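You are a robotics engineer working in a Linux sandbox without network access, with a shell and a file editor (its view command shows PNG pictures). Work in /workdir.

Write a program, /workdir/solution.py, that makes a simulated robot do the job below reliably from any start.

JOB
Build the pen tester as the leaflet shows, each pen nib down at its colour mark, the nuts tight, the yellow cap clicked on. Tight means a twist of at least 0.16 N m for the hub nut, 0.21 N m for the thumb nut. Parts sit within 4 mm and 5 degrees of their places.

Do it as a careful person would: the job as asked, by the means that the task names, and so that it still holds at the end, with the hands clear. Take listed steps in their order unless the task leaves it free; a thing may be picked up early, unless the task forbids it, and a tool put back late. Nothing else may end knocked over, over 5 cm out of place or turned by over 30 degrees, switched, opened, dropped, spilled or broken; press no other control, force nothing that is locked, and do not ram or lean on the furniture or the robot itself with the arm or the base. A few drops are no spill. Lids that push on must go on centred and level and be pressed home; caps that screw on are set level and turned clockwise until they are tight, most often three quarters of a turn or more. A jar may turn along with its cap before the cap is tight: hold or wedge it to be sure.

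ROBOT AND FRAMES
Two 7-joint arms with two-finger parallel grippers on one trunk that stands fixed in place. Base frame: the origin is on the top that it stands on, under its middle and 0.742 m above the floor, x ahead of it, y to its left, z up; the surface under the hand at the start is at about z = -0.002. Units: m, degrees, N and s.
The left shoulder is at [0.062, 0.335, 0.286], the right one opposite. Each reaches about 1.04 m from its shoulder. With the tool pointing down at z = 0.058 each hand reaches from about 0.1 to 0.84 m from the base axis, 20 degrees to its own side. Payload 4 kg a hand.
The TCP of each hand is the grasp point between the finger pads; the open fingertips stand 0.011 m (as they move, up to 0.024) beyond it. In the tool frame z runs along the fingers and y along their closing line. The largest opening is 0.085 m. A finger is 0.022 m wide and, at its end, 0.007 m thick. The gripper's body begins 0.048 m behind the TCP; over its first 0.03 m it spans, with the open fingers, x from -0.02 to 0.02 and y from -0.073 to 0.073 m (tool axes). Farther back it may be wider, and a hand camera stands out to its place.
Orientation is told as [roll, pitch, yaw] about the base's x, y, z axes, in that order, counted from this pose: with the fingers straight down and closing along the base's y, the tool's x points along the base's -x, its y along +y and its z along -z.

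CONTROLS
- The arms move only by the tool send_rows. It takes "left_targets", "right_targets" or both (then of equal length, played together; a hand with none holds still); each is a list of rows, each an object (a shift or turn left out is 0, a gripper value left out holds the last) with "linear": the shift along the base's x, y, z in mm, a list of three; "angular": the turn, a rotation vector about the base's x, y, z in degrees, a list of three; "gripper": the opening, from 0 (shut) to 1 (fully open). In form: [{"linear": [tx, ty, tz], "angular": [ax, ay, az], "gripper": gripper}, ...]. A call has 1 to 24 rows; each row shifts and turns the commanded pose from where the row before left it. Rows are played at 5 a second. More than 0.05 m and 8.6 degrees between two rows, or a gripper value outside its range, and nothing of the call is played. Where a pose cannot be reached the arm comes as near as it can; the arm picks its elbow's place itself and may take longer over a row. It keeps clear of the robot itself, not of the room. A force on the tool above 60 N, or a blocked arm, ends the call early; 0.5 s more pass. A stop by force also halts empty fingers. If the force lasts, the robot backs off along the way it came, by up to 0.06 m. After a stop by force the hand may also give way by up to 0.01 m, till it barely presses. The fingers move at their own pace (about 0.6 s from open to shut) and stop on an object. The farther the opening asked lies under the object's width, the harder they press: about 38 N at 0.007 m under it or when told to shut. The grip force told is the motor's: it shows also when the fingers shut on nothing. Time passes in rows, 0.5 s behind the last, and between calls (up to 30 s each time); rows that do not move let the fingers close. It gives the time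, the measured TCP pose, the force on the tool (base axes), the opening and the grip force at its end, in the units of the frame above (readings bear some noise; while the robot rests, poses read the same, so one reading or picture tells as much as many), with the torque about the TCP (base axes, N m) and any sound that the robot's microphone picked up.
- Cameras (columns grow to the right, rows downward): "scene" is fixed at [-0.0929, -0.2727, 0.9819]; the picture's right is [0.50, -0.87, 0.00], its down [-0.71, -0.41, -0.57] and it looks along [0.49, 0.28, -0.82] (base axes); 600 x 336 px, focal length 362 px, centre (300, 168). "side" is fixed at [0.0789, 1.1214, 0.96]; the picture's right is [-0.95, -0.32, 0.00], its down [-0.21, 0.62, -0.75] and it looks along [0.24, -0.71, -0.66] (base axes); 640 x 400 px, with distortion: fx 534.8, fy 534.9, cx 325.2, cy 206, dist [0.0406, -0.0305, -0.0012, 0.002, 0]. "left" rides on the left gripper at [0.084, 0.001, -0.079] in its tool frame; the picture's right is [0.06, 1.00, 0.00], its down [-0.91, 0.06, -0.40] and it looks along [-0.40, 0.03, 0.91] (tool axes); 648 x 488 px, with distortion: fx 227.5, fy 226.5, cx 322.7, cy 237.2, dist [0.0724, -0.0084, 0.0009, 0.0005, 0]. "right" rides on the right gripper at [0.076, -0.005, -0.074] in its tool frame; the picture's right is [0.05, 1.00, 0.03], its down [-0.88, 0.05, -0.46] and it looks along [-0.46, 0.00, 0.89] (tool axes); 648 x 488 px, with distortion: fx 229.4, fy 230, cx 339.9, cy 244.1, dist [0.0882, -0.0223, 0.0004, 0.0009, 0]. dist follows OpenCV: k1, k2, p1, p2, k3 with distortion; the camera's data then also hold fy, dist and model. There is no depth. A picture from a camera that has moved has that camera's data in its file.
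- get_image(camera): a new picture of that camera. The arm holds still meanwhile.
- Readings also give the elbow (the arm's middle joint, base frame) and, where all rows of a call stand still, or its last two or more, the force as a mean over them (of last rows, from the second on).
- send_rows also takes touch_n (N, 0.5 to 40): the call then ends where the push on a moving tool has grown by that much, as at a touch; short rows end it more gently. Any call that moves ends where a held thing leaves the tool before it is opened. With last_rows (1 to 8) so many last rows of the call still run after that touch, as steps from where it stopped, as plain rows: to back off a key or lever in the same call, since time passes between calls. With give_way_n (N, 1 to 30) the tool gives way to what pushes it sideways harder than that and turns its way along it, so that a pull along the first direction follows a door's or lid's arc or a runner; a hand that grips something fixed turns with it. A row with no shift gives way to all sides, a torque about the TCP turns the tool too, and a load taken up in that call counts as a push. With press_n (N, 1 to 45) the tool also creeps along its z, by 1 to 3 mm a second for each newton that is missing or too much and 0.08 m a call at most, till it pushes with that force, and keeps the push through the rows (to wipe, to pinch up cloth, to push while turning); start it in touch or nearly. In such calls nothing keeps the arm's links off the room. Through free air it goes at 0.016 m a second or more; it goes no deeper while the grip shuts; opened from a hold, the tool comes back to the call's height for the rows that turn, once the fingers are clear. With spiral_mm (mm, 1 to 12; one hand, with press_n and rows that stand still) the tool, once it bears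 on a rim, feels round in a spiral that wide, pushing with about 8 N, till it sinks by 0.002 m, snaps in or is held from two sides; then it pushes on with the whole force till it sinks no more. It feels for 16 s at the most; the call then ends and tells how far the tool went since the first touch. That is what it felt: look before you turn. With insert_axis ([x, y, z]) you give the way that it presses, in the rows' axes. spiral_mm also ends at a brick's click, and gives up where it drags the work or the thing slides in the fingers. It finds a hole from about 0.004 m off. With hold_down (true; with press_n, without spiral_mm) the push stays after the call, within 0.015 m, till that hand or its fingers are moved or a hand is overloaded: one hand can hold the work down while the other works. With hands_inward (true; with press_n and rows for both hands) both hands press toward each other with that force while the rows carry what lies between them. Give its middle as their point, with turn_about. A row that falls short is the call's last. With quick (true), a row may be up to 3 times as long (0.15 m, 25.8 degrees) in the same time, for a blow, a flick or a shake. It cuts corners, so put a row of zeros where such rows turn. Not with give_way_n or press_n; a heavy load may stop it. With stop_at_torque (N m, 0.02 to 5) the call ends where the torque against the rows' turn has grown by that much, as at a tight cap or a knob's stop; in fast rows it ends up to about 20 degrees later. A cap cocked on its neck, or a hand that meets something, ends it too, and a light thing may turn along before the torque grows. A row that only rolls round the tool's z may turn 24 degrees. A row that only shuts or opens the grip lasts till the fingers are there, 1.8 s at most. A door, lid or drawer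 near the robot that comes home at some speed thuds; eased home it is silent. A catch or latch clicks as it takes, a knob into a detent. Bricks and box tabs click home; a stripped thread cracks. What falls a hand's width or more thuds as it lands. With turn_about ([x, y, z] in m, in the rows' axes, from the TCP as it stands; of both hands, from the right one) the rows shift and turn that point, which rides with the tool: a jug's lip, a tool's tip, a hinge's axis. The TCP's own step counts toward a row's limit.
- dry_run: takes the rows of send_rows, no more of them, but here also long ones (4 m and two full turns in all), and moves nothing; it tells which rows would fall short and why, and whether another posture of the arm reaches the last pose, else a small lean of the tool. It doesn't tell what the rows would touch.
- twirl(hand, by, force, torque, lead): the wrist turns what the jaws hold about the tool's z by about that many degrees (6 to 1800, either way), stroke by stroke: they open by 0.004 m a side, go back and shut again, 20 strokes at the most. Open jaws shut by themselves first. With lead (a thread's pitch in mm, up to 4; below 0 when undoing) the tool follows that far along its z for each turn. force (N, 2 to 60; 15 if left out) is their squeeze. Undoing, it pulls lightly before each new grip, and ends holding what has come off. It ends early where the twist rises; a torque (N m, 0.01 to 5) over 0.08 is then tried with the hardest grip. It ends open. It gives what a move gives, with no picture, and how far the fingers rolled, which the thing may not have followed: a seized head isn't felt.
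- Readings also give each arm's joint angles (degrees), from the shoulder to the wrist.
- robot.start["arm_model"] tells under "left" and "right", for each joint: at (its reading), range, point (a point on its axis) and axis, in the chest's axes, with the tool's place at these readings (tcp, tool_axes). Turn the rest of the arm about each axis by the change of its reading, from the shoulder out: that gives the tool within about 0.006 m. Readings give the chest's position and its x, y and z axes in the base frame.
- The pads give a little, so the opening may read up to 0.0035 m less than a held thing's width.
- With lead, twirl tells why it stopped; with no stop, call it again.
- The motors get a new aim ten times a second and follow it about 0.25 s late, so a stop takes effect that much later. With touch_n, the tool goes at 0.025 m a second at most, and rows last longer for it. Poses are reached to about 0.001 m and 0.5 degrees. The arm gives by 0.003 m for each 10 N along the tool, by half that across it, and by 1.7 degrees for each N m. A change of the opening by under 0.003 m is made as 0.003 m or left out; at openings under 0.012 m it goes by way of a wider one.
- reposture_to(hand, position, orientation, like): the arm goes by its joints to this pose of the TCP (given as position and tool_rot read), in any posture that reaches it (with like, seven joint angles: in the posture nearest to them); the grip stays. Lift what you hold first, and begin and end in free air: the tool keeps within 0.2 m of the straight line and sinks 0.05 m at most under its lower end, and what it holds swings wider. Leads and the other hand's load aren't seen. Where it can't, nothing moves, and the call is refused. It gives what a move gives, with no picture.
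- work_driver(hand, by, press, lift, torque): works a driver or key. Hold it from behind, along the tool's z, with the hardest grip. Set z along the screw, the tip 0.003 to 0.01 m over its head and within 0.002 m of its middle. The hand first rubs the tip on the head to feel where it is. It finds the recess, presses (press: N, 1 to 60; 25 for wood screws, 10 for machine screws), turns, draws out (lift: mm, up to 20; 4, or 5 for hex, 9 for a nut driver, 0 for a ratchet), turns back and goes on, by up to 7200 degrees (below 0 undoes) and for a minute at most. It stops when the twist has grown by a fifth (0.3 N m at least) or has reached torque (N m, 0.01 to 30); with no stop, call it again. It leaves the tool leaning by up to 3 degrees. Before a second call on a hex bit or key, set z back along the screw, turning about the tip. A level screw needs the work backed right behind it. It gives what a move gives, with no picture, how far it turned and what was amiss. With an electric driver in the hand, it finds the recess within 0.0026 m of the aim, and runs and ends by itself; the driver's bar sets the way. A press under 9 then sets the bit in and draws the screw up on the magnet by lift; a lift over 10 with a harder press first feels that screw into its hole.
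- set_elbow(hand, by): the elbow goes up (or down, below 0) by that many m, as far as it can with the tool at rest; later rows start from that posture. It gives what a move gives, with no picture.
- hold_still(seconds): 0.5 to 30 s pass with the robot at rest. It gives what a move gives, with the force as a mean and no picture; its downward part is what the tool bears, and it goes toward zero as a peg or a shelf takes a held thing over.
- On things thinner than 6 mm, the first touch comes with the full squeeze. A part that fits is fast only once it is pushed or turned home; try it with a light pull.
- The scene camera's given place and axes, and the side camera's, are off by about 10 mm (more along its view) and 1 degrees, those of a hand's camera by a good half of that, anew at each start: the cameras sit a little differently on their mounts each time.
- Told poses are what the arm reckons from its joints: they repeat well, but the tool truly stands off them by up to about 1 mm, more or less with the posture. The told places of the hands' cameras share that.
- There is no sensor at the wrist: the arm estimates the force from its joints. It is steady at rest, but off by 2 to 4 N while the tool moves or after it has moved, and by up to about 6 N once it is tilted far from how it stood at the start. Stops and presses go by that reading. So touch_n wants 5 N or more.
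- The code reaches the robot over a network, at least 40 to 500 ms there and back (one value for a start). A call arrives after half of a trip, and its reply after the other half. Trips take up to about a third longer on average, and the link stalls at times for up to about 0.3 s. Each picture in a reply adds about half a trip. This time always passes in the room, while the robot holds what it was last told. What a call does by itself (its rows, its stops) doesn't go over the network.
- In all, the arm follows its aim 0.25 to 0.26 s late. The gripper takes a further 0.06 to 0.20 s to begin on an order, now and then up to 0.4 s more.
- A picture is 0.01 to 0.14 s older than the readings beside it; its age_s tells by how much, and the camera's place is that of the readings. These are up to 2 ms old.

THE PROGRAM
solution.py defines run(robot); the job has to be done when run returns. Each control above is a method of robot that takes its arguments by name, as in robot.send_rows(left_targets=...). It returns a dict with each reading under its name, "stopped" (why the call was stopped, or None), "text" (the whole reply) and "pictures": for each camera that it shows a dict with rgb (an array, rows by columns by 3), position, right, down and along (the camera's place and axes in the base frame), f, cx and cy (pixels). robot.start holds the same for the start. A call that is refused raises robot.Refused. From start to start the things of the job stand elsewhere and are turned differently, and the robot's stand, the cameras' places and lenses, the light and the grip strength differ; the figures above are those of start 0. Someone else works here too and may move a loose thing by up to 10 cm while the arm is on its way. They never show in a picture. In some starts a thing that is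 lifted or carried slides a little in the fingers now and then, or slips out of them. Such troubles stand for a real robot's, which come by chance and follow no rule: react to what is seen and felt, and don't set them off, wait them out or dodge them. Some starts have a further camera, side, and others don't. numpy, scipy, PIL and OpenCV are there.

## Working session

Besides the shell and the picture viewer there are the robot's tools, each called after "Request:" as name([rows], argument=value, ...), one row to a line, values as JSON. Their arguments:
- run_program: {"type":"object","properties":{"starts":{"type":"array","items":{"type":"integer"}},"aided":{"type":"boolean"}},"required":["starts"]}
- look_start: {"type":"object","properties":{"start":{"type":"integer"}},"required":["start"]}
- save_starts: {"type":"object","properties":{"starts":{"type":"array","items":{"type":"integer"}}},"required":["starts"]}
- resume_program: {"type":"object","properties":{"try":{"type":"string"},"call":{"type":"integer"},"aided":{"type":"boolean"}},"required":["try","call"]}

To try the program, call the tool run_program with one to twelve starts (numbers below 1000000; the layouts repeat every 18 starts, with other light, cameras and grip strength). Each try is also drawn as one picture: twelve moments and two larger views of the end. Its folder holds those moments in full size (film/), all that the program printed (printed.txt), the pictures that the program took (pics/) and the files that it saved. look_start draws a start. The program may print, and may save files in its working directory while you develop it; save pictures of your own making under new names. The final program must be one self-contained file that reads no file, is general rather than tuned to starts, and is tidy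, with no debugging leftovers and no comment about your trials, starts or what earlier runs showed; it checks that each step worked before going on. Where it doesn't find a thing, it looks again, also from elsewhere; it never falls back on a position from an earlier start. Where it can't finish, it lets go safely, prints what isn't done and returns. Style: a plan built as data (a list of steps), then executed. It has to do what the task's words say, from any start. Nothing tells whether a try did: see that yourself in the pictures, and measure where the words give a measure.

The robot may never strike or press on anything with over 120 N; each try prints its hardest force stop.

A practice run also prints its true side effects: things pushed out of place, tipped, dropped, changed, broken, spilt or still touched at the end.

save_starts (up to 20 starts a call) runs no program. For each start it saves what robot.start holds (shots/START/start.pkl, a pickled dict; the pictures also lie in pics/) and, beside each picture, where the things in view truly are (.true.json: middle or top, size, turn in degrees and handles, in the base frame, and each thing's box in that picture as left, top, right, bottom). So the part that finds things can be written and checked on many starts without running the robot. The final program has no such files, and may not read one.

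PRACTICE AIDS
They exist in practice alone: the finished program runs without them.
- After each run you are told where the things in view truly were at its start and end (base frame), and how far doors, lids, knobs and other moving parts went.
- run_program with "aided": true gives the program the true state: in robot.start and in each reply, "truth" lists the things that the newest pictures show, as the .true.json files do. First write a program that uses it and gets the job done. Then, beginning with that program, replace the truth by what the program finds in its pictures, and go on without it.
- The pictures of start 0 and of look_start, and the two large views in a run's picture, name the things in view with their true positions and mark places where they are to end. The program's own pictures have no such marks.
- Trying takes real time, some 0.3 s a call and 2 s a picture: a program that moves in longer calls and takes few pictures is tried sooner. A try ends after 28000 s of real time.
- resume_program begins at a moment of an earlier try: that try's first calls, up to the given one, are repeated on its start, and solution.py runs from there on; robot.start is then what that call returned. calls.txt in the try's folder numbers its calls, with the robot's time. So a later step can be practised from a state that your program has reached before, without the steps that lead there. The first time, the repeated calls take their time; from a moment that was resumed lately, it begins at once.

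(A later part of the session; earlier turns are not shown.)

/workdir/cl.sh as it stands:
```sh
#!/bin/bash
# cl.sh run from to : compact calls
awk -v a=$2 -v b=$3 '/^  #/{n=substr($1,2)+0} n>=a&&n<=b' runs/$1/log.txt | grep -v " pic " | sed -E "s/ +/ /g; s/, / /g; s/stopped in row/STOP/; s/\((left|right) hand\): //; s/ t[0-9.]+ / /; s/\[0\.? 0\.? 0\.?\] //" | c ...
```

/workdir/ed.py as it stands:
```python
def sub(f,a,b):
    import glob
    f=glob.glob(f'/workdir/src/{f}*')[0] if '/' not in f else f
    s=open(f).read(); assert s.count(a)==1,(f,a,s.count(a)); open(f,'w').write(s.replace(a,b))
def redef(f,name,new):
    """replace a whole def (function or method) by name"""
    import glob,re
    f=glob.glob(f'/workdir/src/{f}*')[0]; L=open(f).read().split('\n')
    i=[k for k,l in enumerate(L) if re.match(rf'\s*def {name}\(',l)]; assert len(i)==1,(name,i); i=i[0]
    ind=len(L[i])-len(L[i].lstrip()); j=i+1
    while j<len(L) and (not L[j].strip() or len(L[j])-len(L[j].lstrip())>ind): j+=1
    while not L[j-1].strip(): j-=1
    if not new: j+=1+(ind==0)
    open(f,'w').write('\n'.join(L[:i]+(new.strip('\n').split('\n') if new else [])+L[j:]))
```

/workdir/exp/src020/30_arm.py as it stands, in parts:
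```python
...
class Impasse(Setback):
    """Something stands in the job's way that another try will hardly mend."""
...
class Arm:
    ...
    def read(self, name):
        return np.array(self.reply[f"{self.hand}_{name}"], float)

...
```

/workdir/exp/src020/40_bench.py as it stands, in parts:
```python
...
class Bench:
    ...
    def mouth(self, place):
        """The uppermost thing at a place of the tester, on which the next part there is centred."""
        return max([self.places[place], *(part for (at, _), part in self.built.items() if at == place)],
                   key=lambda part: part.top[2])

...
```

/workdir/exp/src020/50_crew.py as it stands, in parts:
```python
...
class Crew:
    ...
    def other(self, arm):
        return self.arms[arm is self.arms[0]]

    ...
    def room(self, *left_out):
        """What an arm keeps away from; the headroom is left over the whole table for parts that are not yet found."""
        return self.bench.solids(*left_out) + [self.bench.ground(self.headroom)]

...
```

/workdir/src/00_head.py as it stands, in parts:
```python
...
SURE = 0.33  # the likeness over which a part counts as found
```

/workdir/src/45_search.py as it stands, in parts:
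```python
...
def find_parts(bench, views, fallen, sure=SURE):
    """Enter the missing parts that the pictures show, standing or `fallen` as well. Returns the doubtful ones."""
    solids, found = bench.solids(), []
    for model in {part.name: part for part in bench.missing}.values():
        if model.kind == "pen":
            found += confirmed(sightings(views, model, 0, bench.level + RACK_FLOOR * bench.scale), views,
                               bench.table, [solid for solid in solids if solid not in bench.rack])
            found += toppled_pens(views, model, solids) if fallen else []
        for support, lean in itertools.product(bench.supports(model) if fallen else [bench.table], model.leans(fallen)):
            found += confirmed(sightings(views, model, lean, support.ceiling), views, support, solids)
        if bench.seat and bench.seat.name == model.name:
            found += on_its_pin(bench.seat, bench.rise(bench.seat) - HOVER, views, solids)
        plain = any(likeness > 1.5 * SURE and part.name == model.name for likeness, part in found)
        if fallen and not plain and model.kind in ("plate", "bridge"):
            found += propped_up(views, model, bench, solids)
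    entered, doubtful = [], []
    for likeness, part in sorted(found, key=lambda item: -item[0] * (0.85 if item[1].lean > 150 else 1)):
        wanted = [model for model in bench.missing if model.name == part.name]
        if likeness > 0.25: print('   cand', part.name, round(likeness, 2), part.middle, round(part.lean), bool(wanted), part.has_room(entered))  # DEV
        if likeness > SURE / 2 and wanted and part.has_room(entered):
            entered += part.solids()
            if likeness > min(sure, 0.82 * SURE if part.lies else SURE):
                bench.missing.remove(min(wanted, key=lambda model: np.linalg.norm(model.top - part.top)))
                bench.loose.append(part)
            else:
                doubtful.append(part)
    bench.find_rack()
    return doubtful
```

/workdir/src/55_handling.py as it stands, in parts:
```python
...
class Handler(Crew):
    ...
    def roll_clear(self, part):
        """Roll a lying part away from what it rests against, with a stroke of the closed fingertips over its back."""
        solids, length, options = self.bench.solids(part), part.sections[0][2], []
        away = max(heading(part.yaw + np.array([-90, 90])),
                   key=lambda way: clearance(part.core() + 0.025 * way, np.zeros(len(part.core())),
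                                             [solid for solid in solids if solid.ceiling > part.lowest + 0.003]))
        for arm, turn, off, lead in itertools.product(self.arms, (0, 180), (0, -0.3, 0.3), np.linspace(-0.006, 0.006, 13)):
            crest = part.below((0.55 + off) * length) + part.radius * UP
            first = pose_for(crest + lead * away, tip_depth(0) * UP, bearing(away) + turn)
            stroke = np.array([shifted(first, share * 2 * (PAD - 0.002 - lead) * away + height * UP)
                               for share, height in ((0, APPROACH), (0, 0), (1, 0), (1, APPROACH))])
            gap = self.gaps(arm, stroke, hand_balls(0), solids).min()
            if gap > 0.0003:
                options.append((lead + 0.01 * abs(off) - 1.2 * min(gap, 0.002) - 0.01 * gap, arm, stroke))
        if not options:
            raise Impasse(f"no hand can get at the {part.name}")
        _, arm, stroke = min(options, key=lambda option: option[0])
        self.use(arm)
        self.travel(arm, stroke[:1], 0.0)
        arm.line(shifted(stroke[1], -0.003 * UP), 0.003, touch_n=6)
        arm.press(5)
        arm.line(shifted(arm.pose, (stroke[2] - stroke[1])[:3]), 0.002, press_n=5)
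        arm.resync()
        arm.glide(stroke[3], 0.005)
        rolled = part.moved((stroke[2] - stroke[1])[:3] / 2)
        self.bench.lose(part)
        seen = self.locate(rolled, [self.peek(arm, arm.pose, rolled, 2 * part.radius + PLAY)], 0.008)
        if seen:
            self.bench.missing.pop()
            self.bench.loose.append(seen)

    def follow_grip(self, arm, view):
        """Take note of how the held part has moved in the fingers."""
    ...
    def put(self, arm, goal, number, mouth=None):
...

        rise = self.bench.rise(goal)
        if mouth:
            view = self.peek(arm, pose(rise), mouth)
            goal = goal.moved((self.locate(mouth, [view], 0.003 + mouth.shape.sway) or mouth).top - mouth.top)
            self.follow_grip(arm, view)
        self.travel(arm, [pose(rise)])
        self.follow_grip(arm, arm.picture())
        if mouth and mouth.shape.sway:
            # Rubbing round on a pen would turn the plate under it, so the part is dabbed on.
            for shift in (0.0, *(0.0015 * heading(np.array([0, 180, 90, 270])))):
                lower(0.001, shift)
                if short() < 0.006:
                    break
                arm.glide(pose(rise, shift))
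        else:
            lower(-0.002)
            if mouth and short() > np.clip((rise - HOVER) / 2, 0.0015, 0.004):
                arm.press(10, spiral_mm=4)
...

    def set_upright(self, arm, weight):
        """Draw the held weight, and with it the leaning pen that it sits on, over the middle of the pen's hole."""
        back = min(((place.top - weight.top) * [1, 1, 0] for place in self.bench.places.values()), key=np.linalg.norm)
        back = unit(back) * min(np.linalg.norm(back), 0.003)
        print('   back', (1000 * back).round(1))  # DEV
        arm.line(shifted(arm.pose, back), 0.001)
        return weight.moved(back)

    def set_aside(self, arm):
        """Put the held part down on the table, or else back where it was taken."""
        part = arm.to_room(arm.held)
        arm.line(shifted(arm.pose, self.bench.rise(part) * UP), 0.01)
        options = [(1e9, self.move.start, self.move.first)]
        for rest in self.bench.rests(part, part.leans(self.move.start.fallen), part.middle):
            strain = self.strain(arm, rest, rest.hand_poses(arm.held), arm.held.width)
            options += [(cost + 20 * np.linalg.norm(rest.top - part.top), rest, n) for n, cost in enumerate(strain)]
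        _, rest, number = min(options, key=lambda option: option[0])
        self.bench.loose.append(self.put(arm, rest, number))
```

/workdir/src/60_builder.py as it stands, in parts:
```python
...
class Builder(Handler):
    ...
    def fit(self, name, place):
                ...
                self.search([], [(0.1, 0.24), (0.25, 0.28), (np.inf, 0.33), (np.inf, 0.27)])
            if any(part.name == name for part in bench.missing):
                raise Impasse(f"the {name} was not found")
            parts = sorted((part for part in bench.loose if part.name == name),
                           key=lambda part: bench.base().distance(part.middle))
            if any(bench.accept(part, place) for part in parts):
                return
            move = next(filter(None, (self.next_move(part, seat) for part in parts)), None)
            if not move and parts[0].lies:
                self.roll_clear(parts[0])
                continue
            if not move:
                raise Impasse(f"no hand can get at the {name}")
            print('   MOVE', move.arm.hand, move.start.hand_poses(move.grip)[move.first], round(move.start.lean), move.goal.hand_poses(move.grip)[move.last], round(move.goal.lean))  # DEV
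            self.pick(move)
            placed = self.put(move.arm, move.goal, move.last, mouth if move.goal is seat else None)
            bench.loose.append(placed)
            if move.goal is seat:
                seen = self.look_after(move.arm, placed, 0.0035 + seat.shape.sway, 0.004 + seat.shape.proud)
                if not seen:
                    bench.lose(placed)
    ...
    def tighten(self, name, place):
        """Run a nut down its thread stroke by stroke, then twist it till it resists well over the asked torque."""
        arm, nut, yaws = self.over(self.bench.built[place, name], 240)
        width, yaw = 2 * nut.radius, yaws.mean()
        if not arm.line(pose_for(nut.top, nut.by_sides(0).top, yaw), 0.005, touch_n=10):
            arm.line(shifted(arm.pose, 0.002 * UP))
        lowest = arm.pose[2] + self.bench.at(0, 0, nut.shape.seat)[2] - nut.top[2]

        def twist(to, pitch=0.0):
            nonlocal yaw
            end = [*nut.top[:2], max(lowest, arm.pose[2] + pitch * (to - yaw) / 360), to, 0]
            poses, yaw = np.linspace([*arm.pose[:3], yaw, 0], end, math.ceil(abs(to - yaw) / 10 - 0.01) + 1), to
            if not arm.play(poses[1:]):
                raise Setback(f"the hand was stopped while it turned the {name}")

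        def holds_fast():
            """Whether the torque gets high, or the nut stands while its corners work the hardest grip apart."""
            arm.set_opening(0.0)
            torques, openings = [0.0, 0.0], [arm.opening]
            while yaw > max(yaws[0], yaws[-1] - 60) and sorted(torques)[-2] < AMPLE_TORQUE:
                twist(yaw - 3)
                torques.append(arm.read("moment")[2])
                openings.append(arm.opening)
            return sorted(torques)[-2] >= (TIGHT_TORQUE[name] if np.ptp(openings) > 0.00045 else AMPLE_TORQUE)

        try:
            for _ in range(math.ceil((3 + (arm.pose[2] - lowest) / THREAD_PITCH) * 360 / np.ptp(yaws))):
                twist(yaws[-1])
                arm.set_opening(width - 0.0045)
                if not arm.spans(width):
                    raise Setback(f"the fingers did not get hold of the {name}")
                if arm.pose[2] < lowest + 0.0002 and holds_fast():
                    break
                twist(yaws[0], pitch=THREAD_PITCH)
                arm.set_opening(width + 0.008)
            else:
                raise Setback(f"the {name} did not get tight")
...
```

```bash
cd /workdir && python3 fin2.py 020_start{72,73,74,75,76,77,82,84} 021_start{78,79,87,89} | cut -c1-150
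```

```text
020_start72 c ( 0.9  0.8) bridge ( 0.1 -0.8)
   green bush (-0.4 -0.2) pen0 (-1.3 -0.5) pen1 (-1.3 -0.5) W (-2.3 -0.7) | hole ( 0.2  0.2) pentop (-1.0 -0.9) Wseen (-0.7 -0.6)
   blue  bush ( 0.6 -0.9) pen0 (-0.4 -1.2) pen1 ( 0.6 -0.9) W ( 0.1 -3.1) | hole ( 0.2  0.3) pentop ( 1.0 -2.3) Wseen ( 1.1 -2.4)
   red   bush ( 0.2 -0.8) pen0 ( 1.2 -0.6) pen1 ( 0.2 -0.8) W (-2.2  0.6) | hole ( 0.2  0.4) pentop ( 1.0 -0.2) Wseen (-2.6  1.4)
020_start73 c ( 0.2 -0.8) bridge (-0.0 -0.0)
   green bush (-0.4 -0.4) pen0 (-0.4  0.6) pen1 (-0.4 -0.4) W (-0.5 -2.4) | hole (-0.1 -0.1) pentop (-1.1 -2.2) Wseen (-0.8 -3.8)
   blue  bush (-0.4  0.9) pen0 (-0.4  0.9) pen1 (-0.4  0.9) W (-1.4  0.9) | hole (-0.1 -0.4) pentop (-0.3 -0.2) Wseen (-0.8  0.6)
   red   bush ( 0.2 -0.2) pen0 ( 0.2  0.8) pen1 (-0.8 -0.2) W (-1.8 -0.2) | hole (-0.1 -0.5) pentop (-0.1 -0.1) Wseen (-1.8 -1.4)
020_start74 c (-0.6 -0.8) bridge ( 0.3  0.8)
   green bush ( 0.0  0.7) pen0 ( 0.0  0.7) pen1 ( 0.0  0.7) W (-2.0  0.6) | hole (-0.3  0.5) pentop (-2.5  0.4) Wseen (-2.4  0.4)
   blue  bush (-0.7  0.4) pen0 (-0.8  1.4) pen1 (-0.8  1.4) W (-0.9  2.4) | hole (-0.3  0.6) pentop (-1.4  0.8) Wseen (-1.5  1.6)
   red   bush ( 0.1  0.2) pen0 ( 0.1  0.2) pen1 ( 0.1  0.2) W ( 0.2 -1.8) | hole (-0.3  0.7) pentop (-0.9 -1.4) Wseen (-1.0 -1.6)
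020_start75 c ( 0.9  0.1) bridge (-0.3  0.6)
   green bush (-0.0  0.5) pen0 (-0.0  0.5) pen1 (-0.0  0.5) W ( 1.9  2.6) | hole ( 0.5 -0.0) pentop ( 1.7  1.7) Wseen ( 2.5  2.8)
   blue  bush (-0.0  0.7) pen0 ( 0.0 -0.3) pen1 ( 1.0 -0.3) W ( 1.0 -0.3) | hole ( 0.5 -0.0) pentop ( 1.5  0.1) Wseen ( 2.0  0.1)
   red   bush ( 0.1 -0.2) pen0 ( 0.1 -0.2) pen1 ( 0.0  0.8) W (-1.0  1.8) | hole ( 0.5 -0.0) pentop ( 1.0  0.0) Wseen (-0.1  1.9)
020_start76 c ( 0.5  0.5) bridge ( 0.7 -0.5)
   green bush ( 0.1 -0.6) pen0 ( 0.1 -0.6) pen1 ( 1.1 -0.8) W ( 0.9 -1.8) | hole (-0.1 -0.4) pentop ( 0.5 -0.8) Wseen ( 2.5 -1.2)
   blue  bush ( 1.0 -1.0) pen0 ( 1.0 -1.0) pen1 (-0.0 -0.8) W (-0.8  0.4) | hole (-0.1 -0.4) pentop ( 1.5 -0.5) Wseen (-0.3  0.7)
   red   bush ( 0.5 -0.7) pen0 ( 0.5 -0.7) pen1 (-0.5 -0.5) W (-2.5 -0.1) | hole (-0.1 -0.4) pentop (-0.8  0.4) Wseen (-2.8  1.3)
020_start77 c (-0.5 -0.6) bridge ( 0.9 -0.2)
   green bush ( 0.1 -0.6) pen0 ( 0.1 -0.6) pen1 ( 0.1 -0.6) W (-1.9 -0.4) | hole ( 1.2 -0.8) pentop (-1.8 -1.9) Wseen (-2.7 -1.3)
   blue  bush ( 1.1 -0.5) pen0 ( 1.1 -0.5) pen1 ( 1.0 -1.5) W ( 2.0 -1.6) | hole ( 1.2 -0.9) pentop ( 0.7 -1.3) Wseen ( 2.5 -2.2)
   red   bush ( 0.2  0.1) pen0 ( 0.2  0.1) pen1 ( 0.1 -0.9) W (-0.8 -0.8) | hole ( 1.2 -1.0) pentop (-0.2 -1.4) Wseen (-0.7 -1.7)
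020_start82 c (-0.4 -0.0) bridge (-0.1  0.5)
   green bush (-0.3  0.6) pen0 (-0.3  0.6) pen1 (-0.3  0.6) W ( 0.7  0.7) | hole (-0.3 -0.4) pentop (-0.7 -0.2) Wseen (-0.0 -0.1)
   blue  bush (-0.6 -0.4) pen0 (-0.6 -0.4) pen1 (-0.6 -0.4) W (-1.6 -0.4) | hole (-0.3 -0.2) pentop (-1.3 -0.5) Wseen (-2.0 -0.6)
   red   bush ( 0.0 -0.1) pen0 ( 0.0 -0.1) pen1 ( 0.0 -0.1) W ( 0.0 -1.1) | hole (-0.3 -0.2) pentop (-1.0 -1.1) Wseen (-0.9 -1.6)
020_start84 c (-0.4 -0.4) bridge (-0.4  0.5)
   green bush (-0.5  0.0) pen0 ( 0.5 -0.2) pen1 (-0.3  1.0) W (-1.3  1.2) | hole (-0.2 -0.8) pentop (-0.6 -0.7) Wseen (-2.5  2.2)
   blue  bush (-0.1 -0.1) pen0 (-0.1 -0.1) pen1 (-1.0  1.0) W (-1.0  1.0) | hole (-0.2 -0.6) pentop (-0.8  0.0) Wseen (-1.4  0.9)
   red   bush (-0.5  1.1) pen0 (-0.5  1.1) pen1 (-0.5  1.1) W (-0.3  2.0) | hole (-0.2 -0.6) pentop (-0.8  0.7) Wseen ( 0.4  1.7)
021_start78 c ( 0.6  0.2) bridge ( 0.4  0.2)
   green bush ( 0.1  0.3) pen0 ( 0.1 -0.7) pen1 ( 0.1  0.3) W ( 2.1 -0.5) | hole ( 2.1  1.0) pentop ( 0.9 -0.6) Wseen ( 2.8 -0.8)
   blue  bush ( 0.5  0.7) pen0 ( 0.6 -0.3) pen1 ( 0.5  0.7) W ( 1.3  2.8) | hole ( 2.1  1.1) pentop ( 1.9  0.0) Wseen ( 1.8  3.7)
   red   bush (-0.2  0.3) pen0 (-0.1 -0.7) pen1 ( 0.8  0.4) W ( 0.7  1.4) | hole ( 2.1  1.1) pentop ( 1.1  0.1) Wseen ( 0.8  2.3)
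021_start79 c ( 0.0 -0.1) bridge (-0.6 -0.5)
   green bush (-0.1  0.3) pen0 (-0.1  0.3) pen1 (-1.1  0.3) W (-1.1  1.3) | hole (-1.5 -1.1) pentop ( 0.1 -0.2) Wseen (-0.8  0.8)
   blue  bush ( 0.1 -0.7) pen0 ( 0.1  0.3) pen1 ( 0.1 -0.7) W ( 1.2 -1.6) | hole (-1.5 -1.3) pentop ( 0.4 -0.6) Wseen ( 1.4 -1.8)
   red   bush (-1.2 -0.8) pen0 (-1.2 -1.8) pen1 (-0.2 -0.8) W ( 0.8 -1.8) | hole (-1.5 -1.4) pentop (-0.4 -1.6) Wseen ( 0.8 -0.5)
021_start87 c (-0.2 -1.4) bridge (-0.7  0.0)
   green bush (-0.9 -0.1) pen0 (-0.9 -0.1) pen1 (-0.9 -0.1) W ( 0.4 -1.9) | hole ( 0.2 -1.2) pentop (-0.2 -2.3) Wseen ( 0.1 -4.0)
   blue  bush ( 0.0 -0.2) pen0 (-0.1  0.7) pen1 ( 0.0 -0.2) W ( 0.9  0.9) | hole ( 0.2 -1.3) pentop ( 1.1 -0.5) Wseen ( 1.9 -0.3)
   red   bush (-0.1 -0.4) pen0 (-0.1 -0.4) pen1 (-0.1 -0.4) W ( 1.9 -0.1) | hole ( 0.2 -1.3) pentop ( 0.6 -2.0) Wseen ( 2.2 -1.5)
021_start89 c ( 0.5 -0.2) bridge (-0.3  0.0)
   green bush (-0.9 -0.6) pen0 ( 0.0 -0.8) pen1 (-0.9 -0.6) W (-3.1 -1.1) | hole ( 0.6  0.0) pentop (-0.2 -0.9) Wseen (-2.0 -0.8)
   blue  bush ( 0.2 -0.8) pen0 ( 0.2 -0.8) pen1 (-0.8 -0.6) W (-1.0 -1.6) | hole ( 0.6  0.0) pentop ( 0.2 -1.5) Wseen (-1.4 -0.1)
   red   bush (-0.1  0.1) pen0 (-0.1  0.1) pen1 (-0.1  0.1) W (-2.0  0.5) | hole ( 0.6  0.0) pentop (-1.5  0.4) Wseen (-2.2  1.2)
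{'name': 'test pen', 'centre': [0.354, -0.173, 0.121], 'size': [0.017, 0.017, 0.146], 'yaw': -136.0, 'tilt': 1, 'foot_top_z': [0.047, 0.194]}
```

```bash
cd /workdir && cp -r src exp/src022 && python3 - <<'E'
from ed import *
import re
p='src/55_handling.py'; s=open(p).read()
a=s.index('    def set_upright'); b=s.index('    def set_aside')
s=s[:a]+s[b:]
s=s.replace('''        if mouth and mouth.shape.sway:
            goal = self.set_upright(arm, goal)
''','')
s=s.replace('''        if not options:
            raise Impasse(f"no hand can get at the {part.name}")
''','''        if not options:
            return False
''')
s=s.replace('''            self.bench.missing.pop()
            self.bench.loose.append(seen)
''','''            self.bench.missing.pop()
            self.bench.loose.append(seen)
        return True
''')
s=s.replace('''"""Roll a lying part away from what it rests against, with a stroke of the closed fingertips over its back."""''','''"""Roll a lying part away from what it rests against, with the closed fingertips. False if they have no room."""''')
open(p,'w').write(s)
sub('60','''            if not move and parts[0].lies:
                self.roll_clear(parts[0])
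                continue
            if not move:
''','''            if not move and parts[0].lies and self.roll_clear(parts[0]):
                continue
            if not move:
                # Something else may have been taken for the part, so the next try looks for it anew.
                bench.missing.append(parts[0])
''')
sub('45','''            if likeness > min(sure, 0.82 * SURE if part.lies else SURE):
''','''            rivals = sum(other.name == part.name for other in doubtful)
            if likeness > min(sure, 0.82 * SURE if part.lies else SURE) and rivals < len(wanted):
''')
sub('60','''        width, yaw = 2 * nut.radius, yaws.mean()
''','''        width, yaw, idle_torques = 2 * nut.radius, yaws.mean(), []
''')
sub('60','''                torques.append(arm.read("moment")[2])
''','''                torques.append(arm.read("moment")[2] - np.mean(idle_torques))
''')
sub('60','''                twist(yaws[-1])
''','''                idle_torques.append(arm.read("moment")[2])
                twist(yaws[-1])
                idle_torques.append(arm.read("moment")[2])
''')
E
f(){ ./cl.sh $1 $2 $3 | sed -E 's/q\[.*\]//; s/ -> //' ; }; f 022_start60 530 546; echo; f 022_start60 574 590
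```

```text
 #530 l 9 [-18.4 131.7 136.2][0.3482 0.3942 0.3702] [-0.4 -21.4 -23.0] F[-2.1 0.3 -2.8] M-0.04 w0.0852 g0.1  
 #531 l reposture_to[0.3487 0.395 0.3697] [-0.2 -21.4 -22.9] F[-1.9 1.2 -0.3] M0.0 w0.0852 g0.1  
 #532 l 10 [-224.1 176.6 0. ][0.1245 0.571 0.3699] [0.1 0.1 -4.8] F[-2.0 1.7 -0.1] M0.17 w0.0852 g0.0  
 #533 r 14 [ 183.6 194. -119.8] [42.8][0.4045 -0.3269 0.2499] [0.0 6.2 -140.1] F[0.0 -0.7 -0.4] M-0.31 w0.0436 g0.0  
 #534 r 11 [ -34.5 287.2 -101.4] [42.8][0.369 -0.0402 0.1483] [-0.1 11.3 -120.4] F[0.8 0.3 0.4] M-0.23 w0.0436 g0.1  
 #535 r reposture_to[0.3695 -0.0399 0.1486] [0.1 11.4 -120.2] F[-0.7 0.2 0.3] M-0.32 w0.0436 g0.0  
 #536 r 14 [-146.6 364.7 -59.4] [42.8][0.2223 0.3242 0.089] [-0.1 5.0 -89.8] F[-1.0 0.7 -0.9] M-0.29 w0.0436 g0.0  
 locate bush [ 0.1 -0.3 0. ] 0.68
 #538 r 5 [ 0.2 59.7 -5. ][0.2229 0.3844 0.0843] [-0.1 5.1 -89.9] F[-0.3 0.8 -0.2] M-0.25 w0.0436 g0.1  
 locate bush [-0. -0.2 0. ] 0.58
 #540 r 9 [ 0. 3.5 -39.8] {'touch_n': 10}[0.2229 0.3876 0.0442] [-0.1 5.2 -89.9] F[-0.3 1.2 0.5] M-0.29 w0.0436 g0.1  
 #541 r 1 [0.0][0.223 0.3876 0.0443] [-0.1 5.2 -89.9] F[-0.3 1.2 0.6] M-0.3 w0.0 g17.2  
 #542 r 1 [38.8][0.223 0.3876 0.0443] [-0.1 5.2 -89.9] F[-0.2 1.2 0.6] M-0.29 w0.0388 g0.0  
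 #543 r 5 [ 0. -3.5 39.8][0.2228 0.3843 0.0848] [-0.1 5.2 -89.9] F[-1.0 1.4 -0.7] M-0.34 w0.0388 g0.1  
fit bush at the green mark: the fingers did not get hold of the bush
===== Step(action='fit' part='bush' place='green mark') try 1 call 543
 #544 r 4 [ 35.5 -53.1 70.2] [85.0][0.2584 0.3306 0.1552] [0.3 15.0 -75.2] F[-0.6 0.0 0.4] M-0.27 w0.0848 g0.1  
 #546 r 4 [ 0. 0. 72.] [85.0][0.2586 0.3306 0.2269] [0.2 14.9 -75.3] F[-0.9 -0.2 -0.9] M-0.31 w0.0848 g0.1  

 locate bush [0.7 0.8 0. ] 0.63
 #575 l 6 [80.7 0.8 -5. ][0.2808 0.0573 0.0842] [-0.2 -0.1 -179.8] F[-2.6 0.4 -2.1] M-0.07 w0.0432 g0.0  
 locate bush [-0.1 -0.4 0. ] 0.73
 #577 l 8 [ 0. 0. -40.] {'touch_n': 10}[0.2808 0.057 0.0437] [-0.2 0.0 -179.8] F[-1.0 1.9 -1.8] M-0.05 w0.0432 g0.1  
 #578 l 1 [0.0][0.2809 0.0569 0.044] [-0.2 0.0 -179.8] F[-0.7 1.9 -1.6] M-0.06 w0.028 g21.5  
 #579 l 2 [ 0. 0. 12.][0.2809 0.0568 0.0559] [-0.2 0.0 -179.8] F[-2.2 0.5 -2.2] M-0.15 w0.028 g21.9  
 #580 l 15 [ 17.8 217.7 147.2][0.299 0.2749 0.2032] [0.0 0.0 -145.4] F[-2.1 1.8 -0.2] M-0.03 w0.028 g21.5  
 locate hole [-0.8 -1. -0. ] 0.42
 grip ('TRUE' [-0.7 0.1 -0.4] 0)
 #582 l 5 [ 65.1 44.2 -30. ][0.3636 0.3192 0.1733] [0.1 0.0 -145.4] F[-2.5 -0.4 -0.4] M-0.1 w0.028 g21.6  
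 grip ('TRUE' [0.1 -0.3 -0.3] 0)
 #584 l 2 [ 0. 0. -7.][0.3641 0.3191 0.1659] [0.0 0.0 -145.5] F[-1.5 0.6 -1.2] M-0.19 w0.028 g21.5  
 #585 l 9 [ -0.6 -0.4 -29.8] {'touch_n': 8}[0.3631 0.3188 0.1593] [0.0 0.0 -145.5] F[-1.1 2.1 -1.8] M0.02 w0.028 g21.7  ["STOP 5 the force on the tool changed by as much as was asked; the commanded pos
 short 21.2
 #586 l 5 {'press_n': 10 'spiral_mm': 4}[0.3698 0.3242 0.1526] [1.5 -0.7 -148.5] F[-0.9 1.8 -1.0] M-0.12 w0.0276 g21.5 ' 'STOP 5 it sa
 short 14.6
 #587 l 1 [-6.3 -5.5 0.1][0.3675 0.3223 0.1546] [0.1 0.8 -145.6] F[3.9 7.9 2.0] M-0.14 w0.0276 g21.9  
 #588 l 6 [ 0. 0. 25.4][0.3637 0.3188 0.1784] [0.1 0.1 -145.6] F[-0.9 1.7 -0.4] M0.08 w0.0276 g21.9  
fit bush at the blue mark: the bush did not go down to its place
===== Step(action='fit' part='bush' place='blue mark') try 1 call 588
 #589 l 2 [ 0. 0. 12.][0.3634 0.3191 0.1902] [0.1 0.1 -145.6] F[-0.4 1.7 -2.2] M-0.19 w0.0276 g21.9  
 #590 l 14 [ -67.3 221.4 -134.5][0.2958 0.54 0.0552] [0.0 -0.2 -140.1] F[-1.1 0.3 -1.1] M0.15 w0.0276 g21.8  
```

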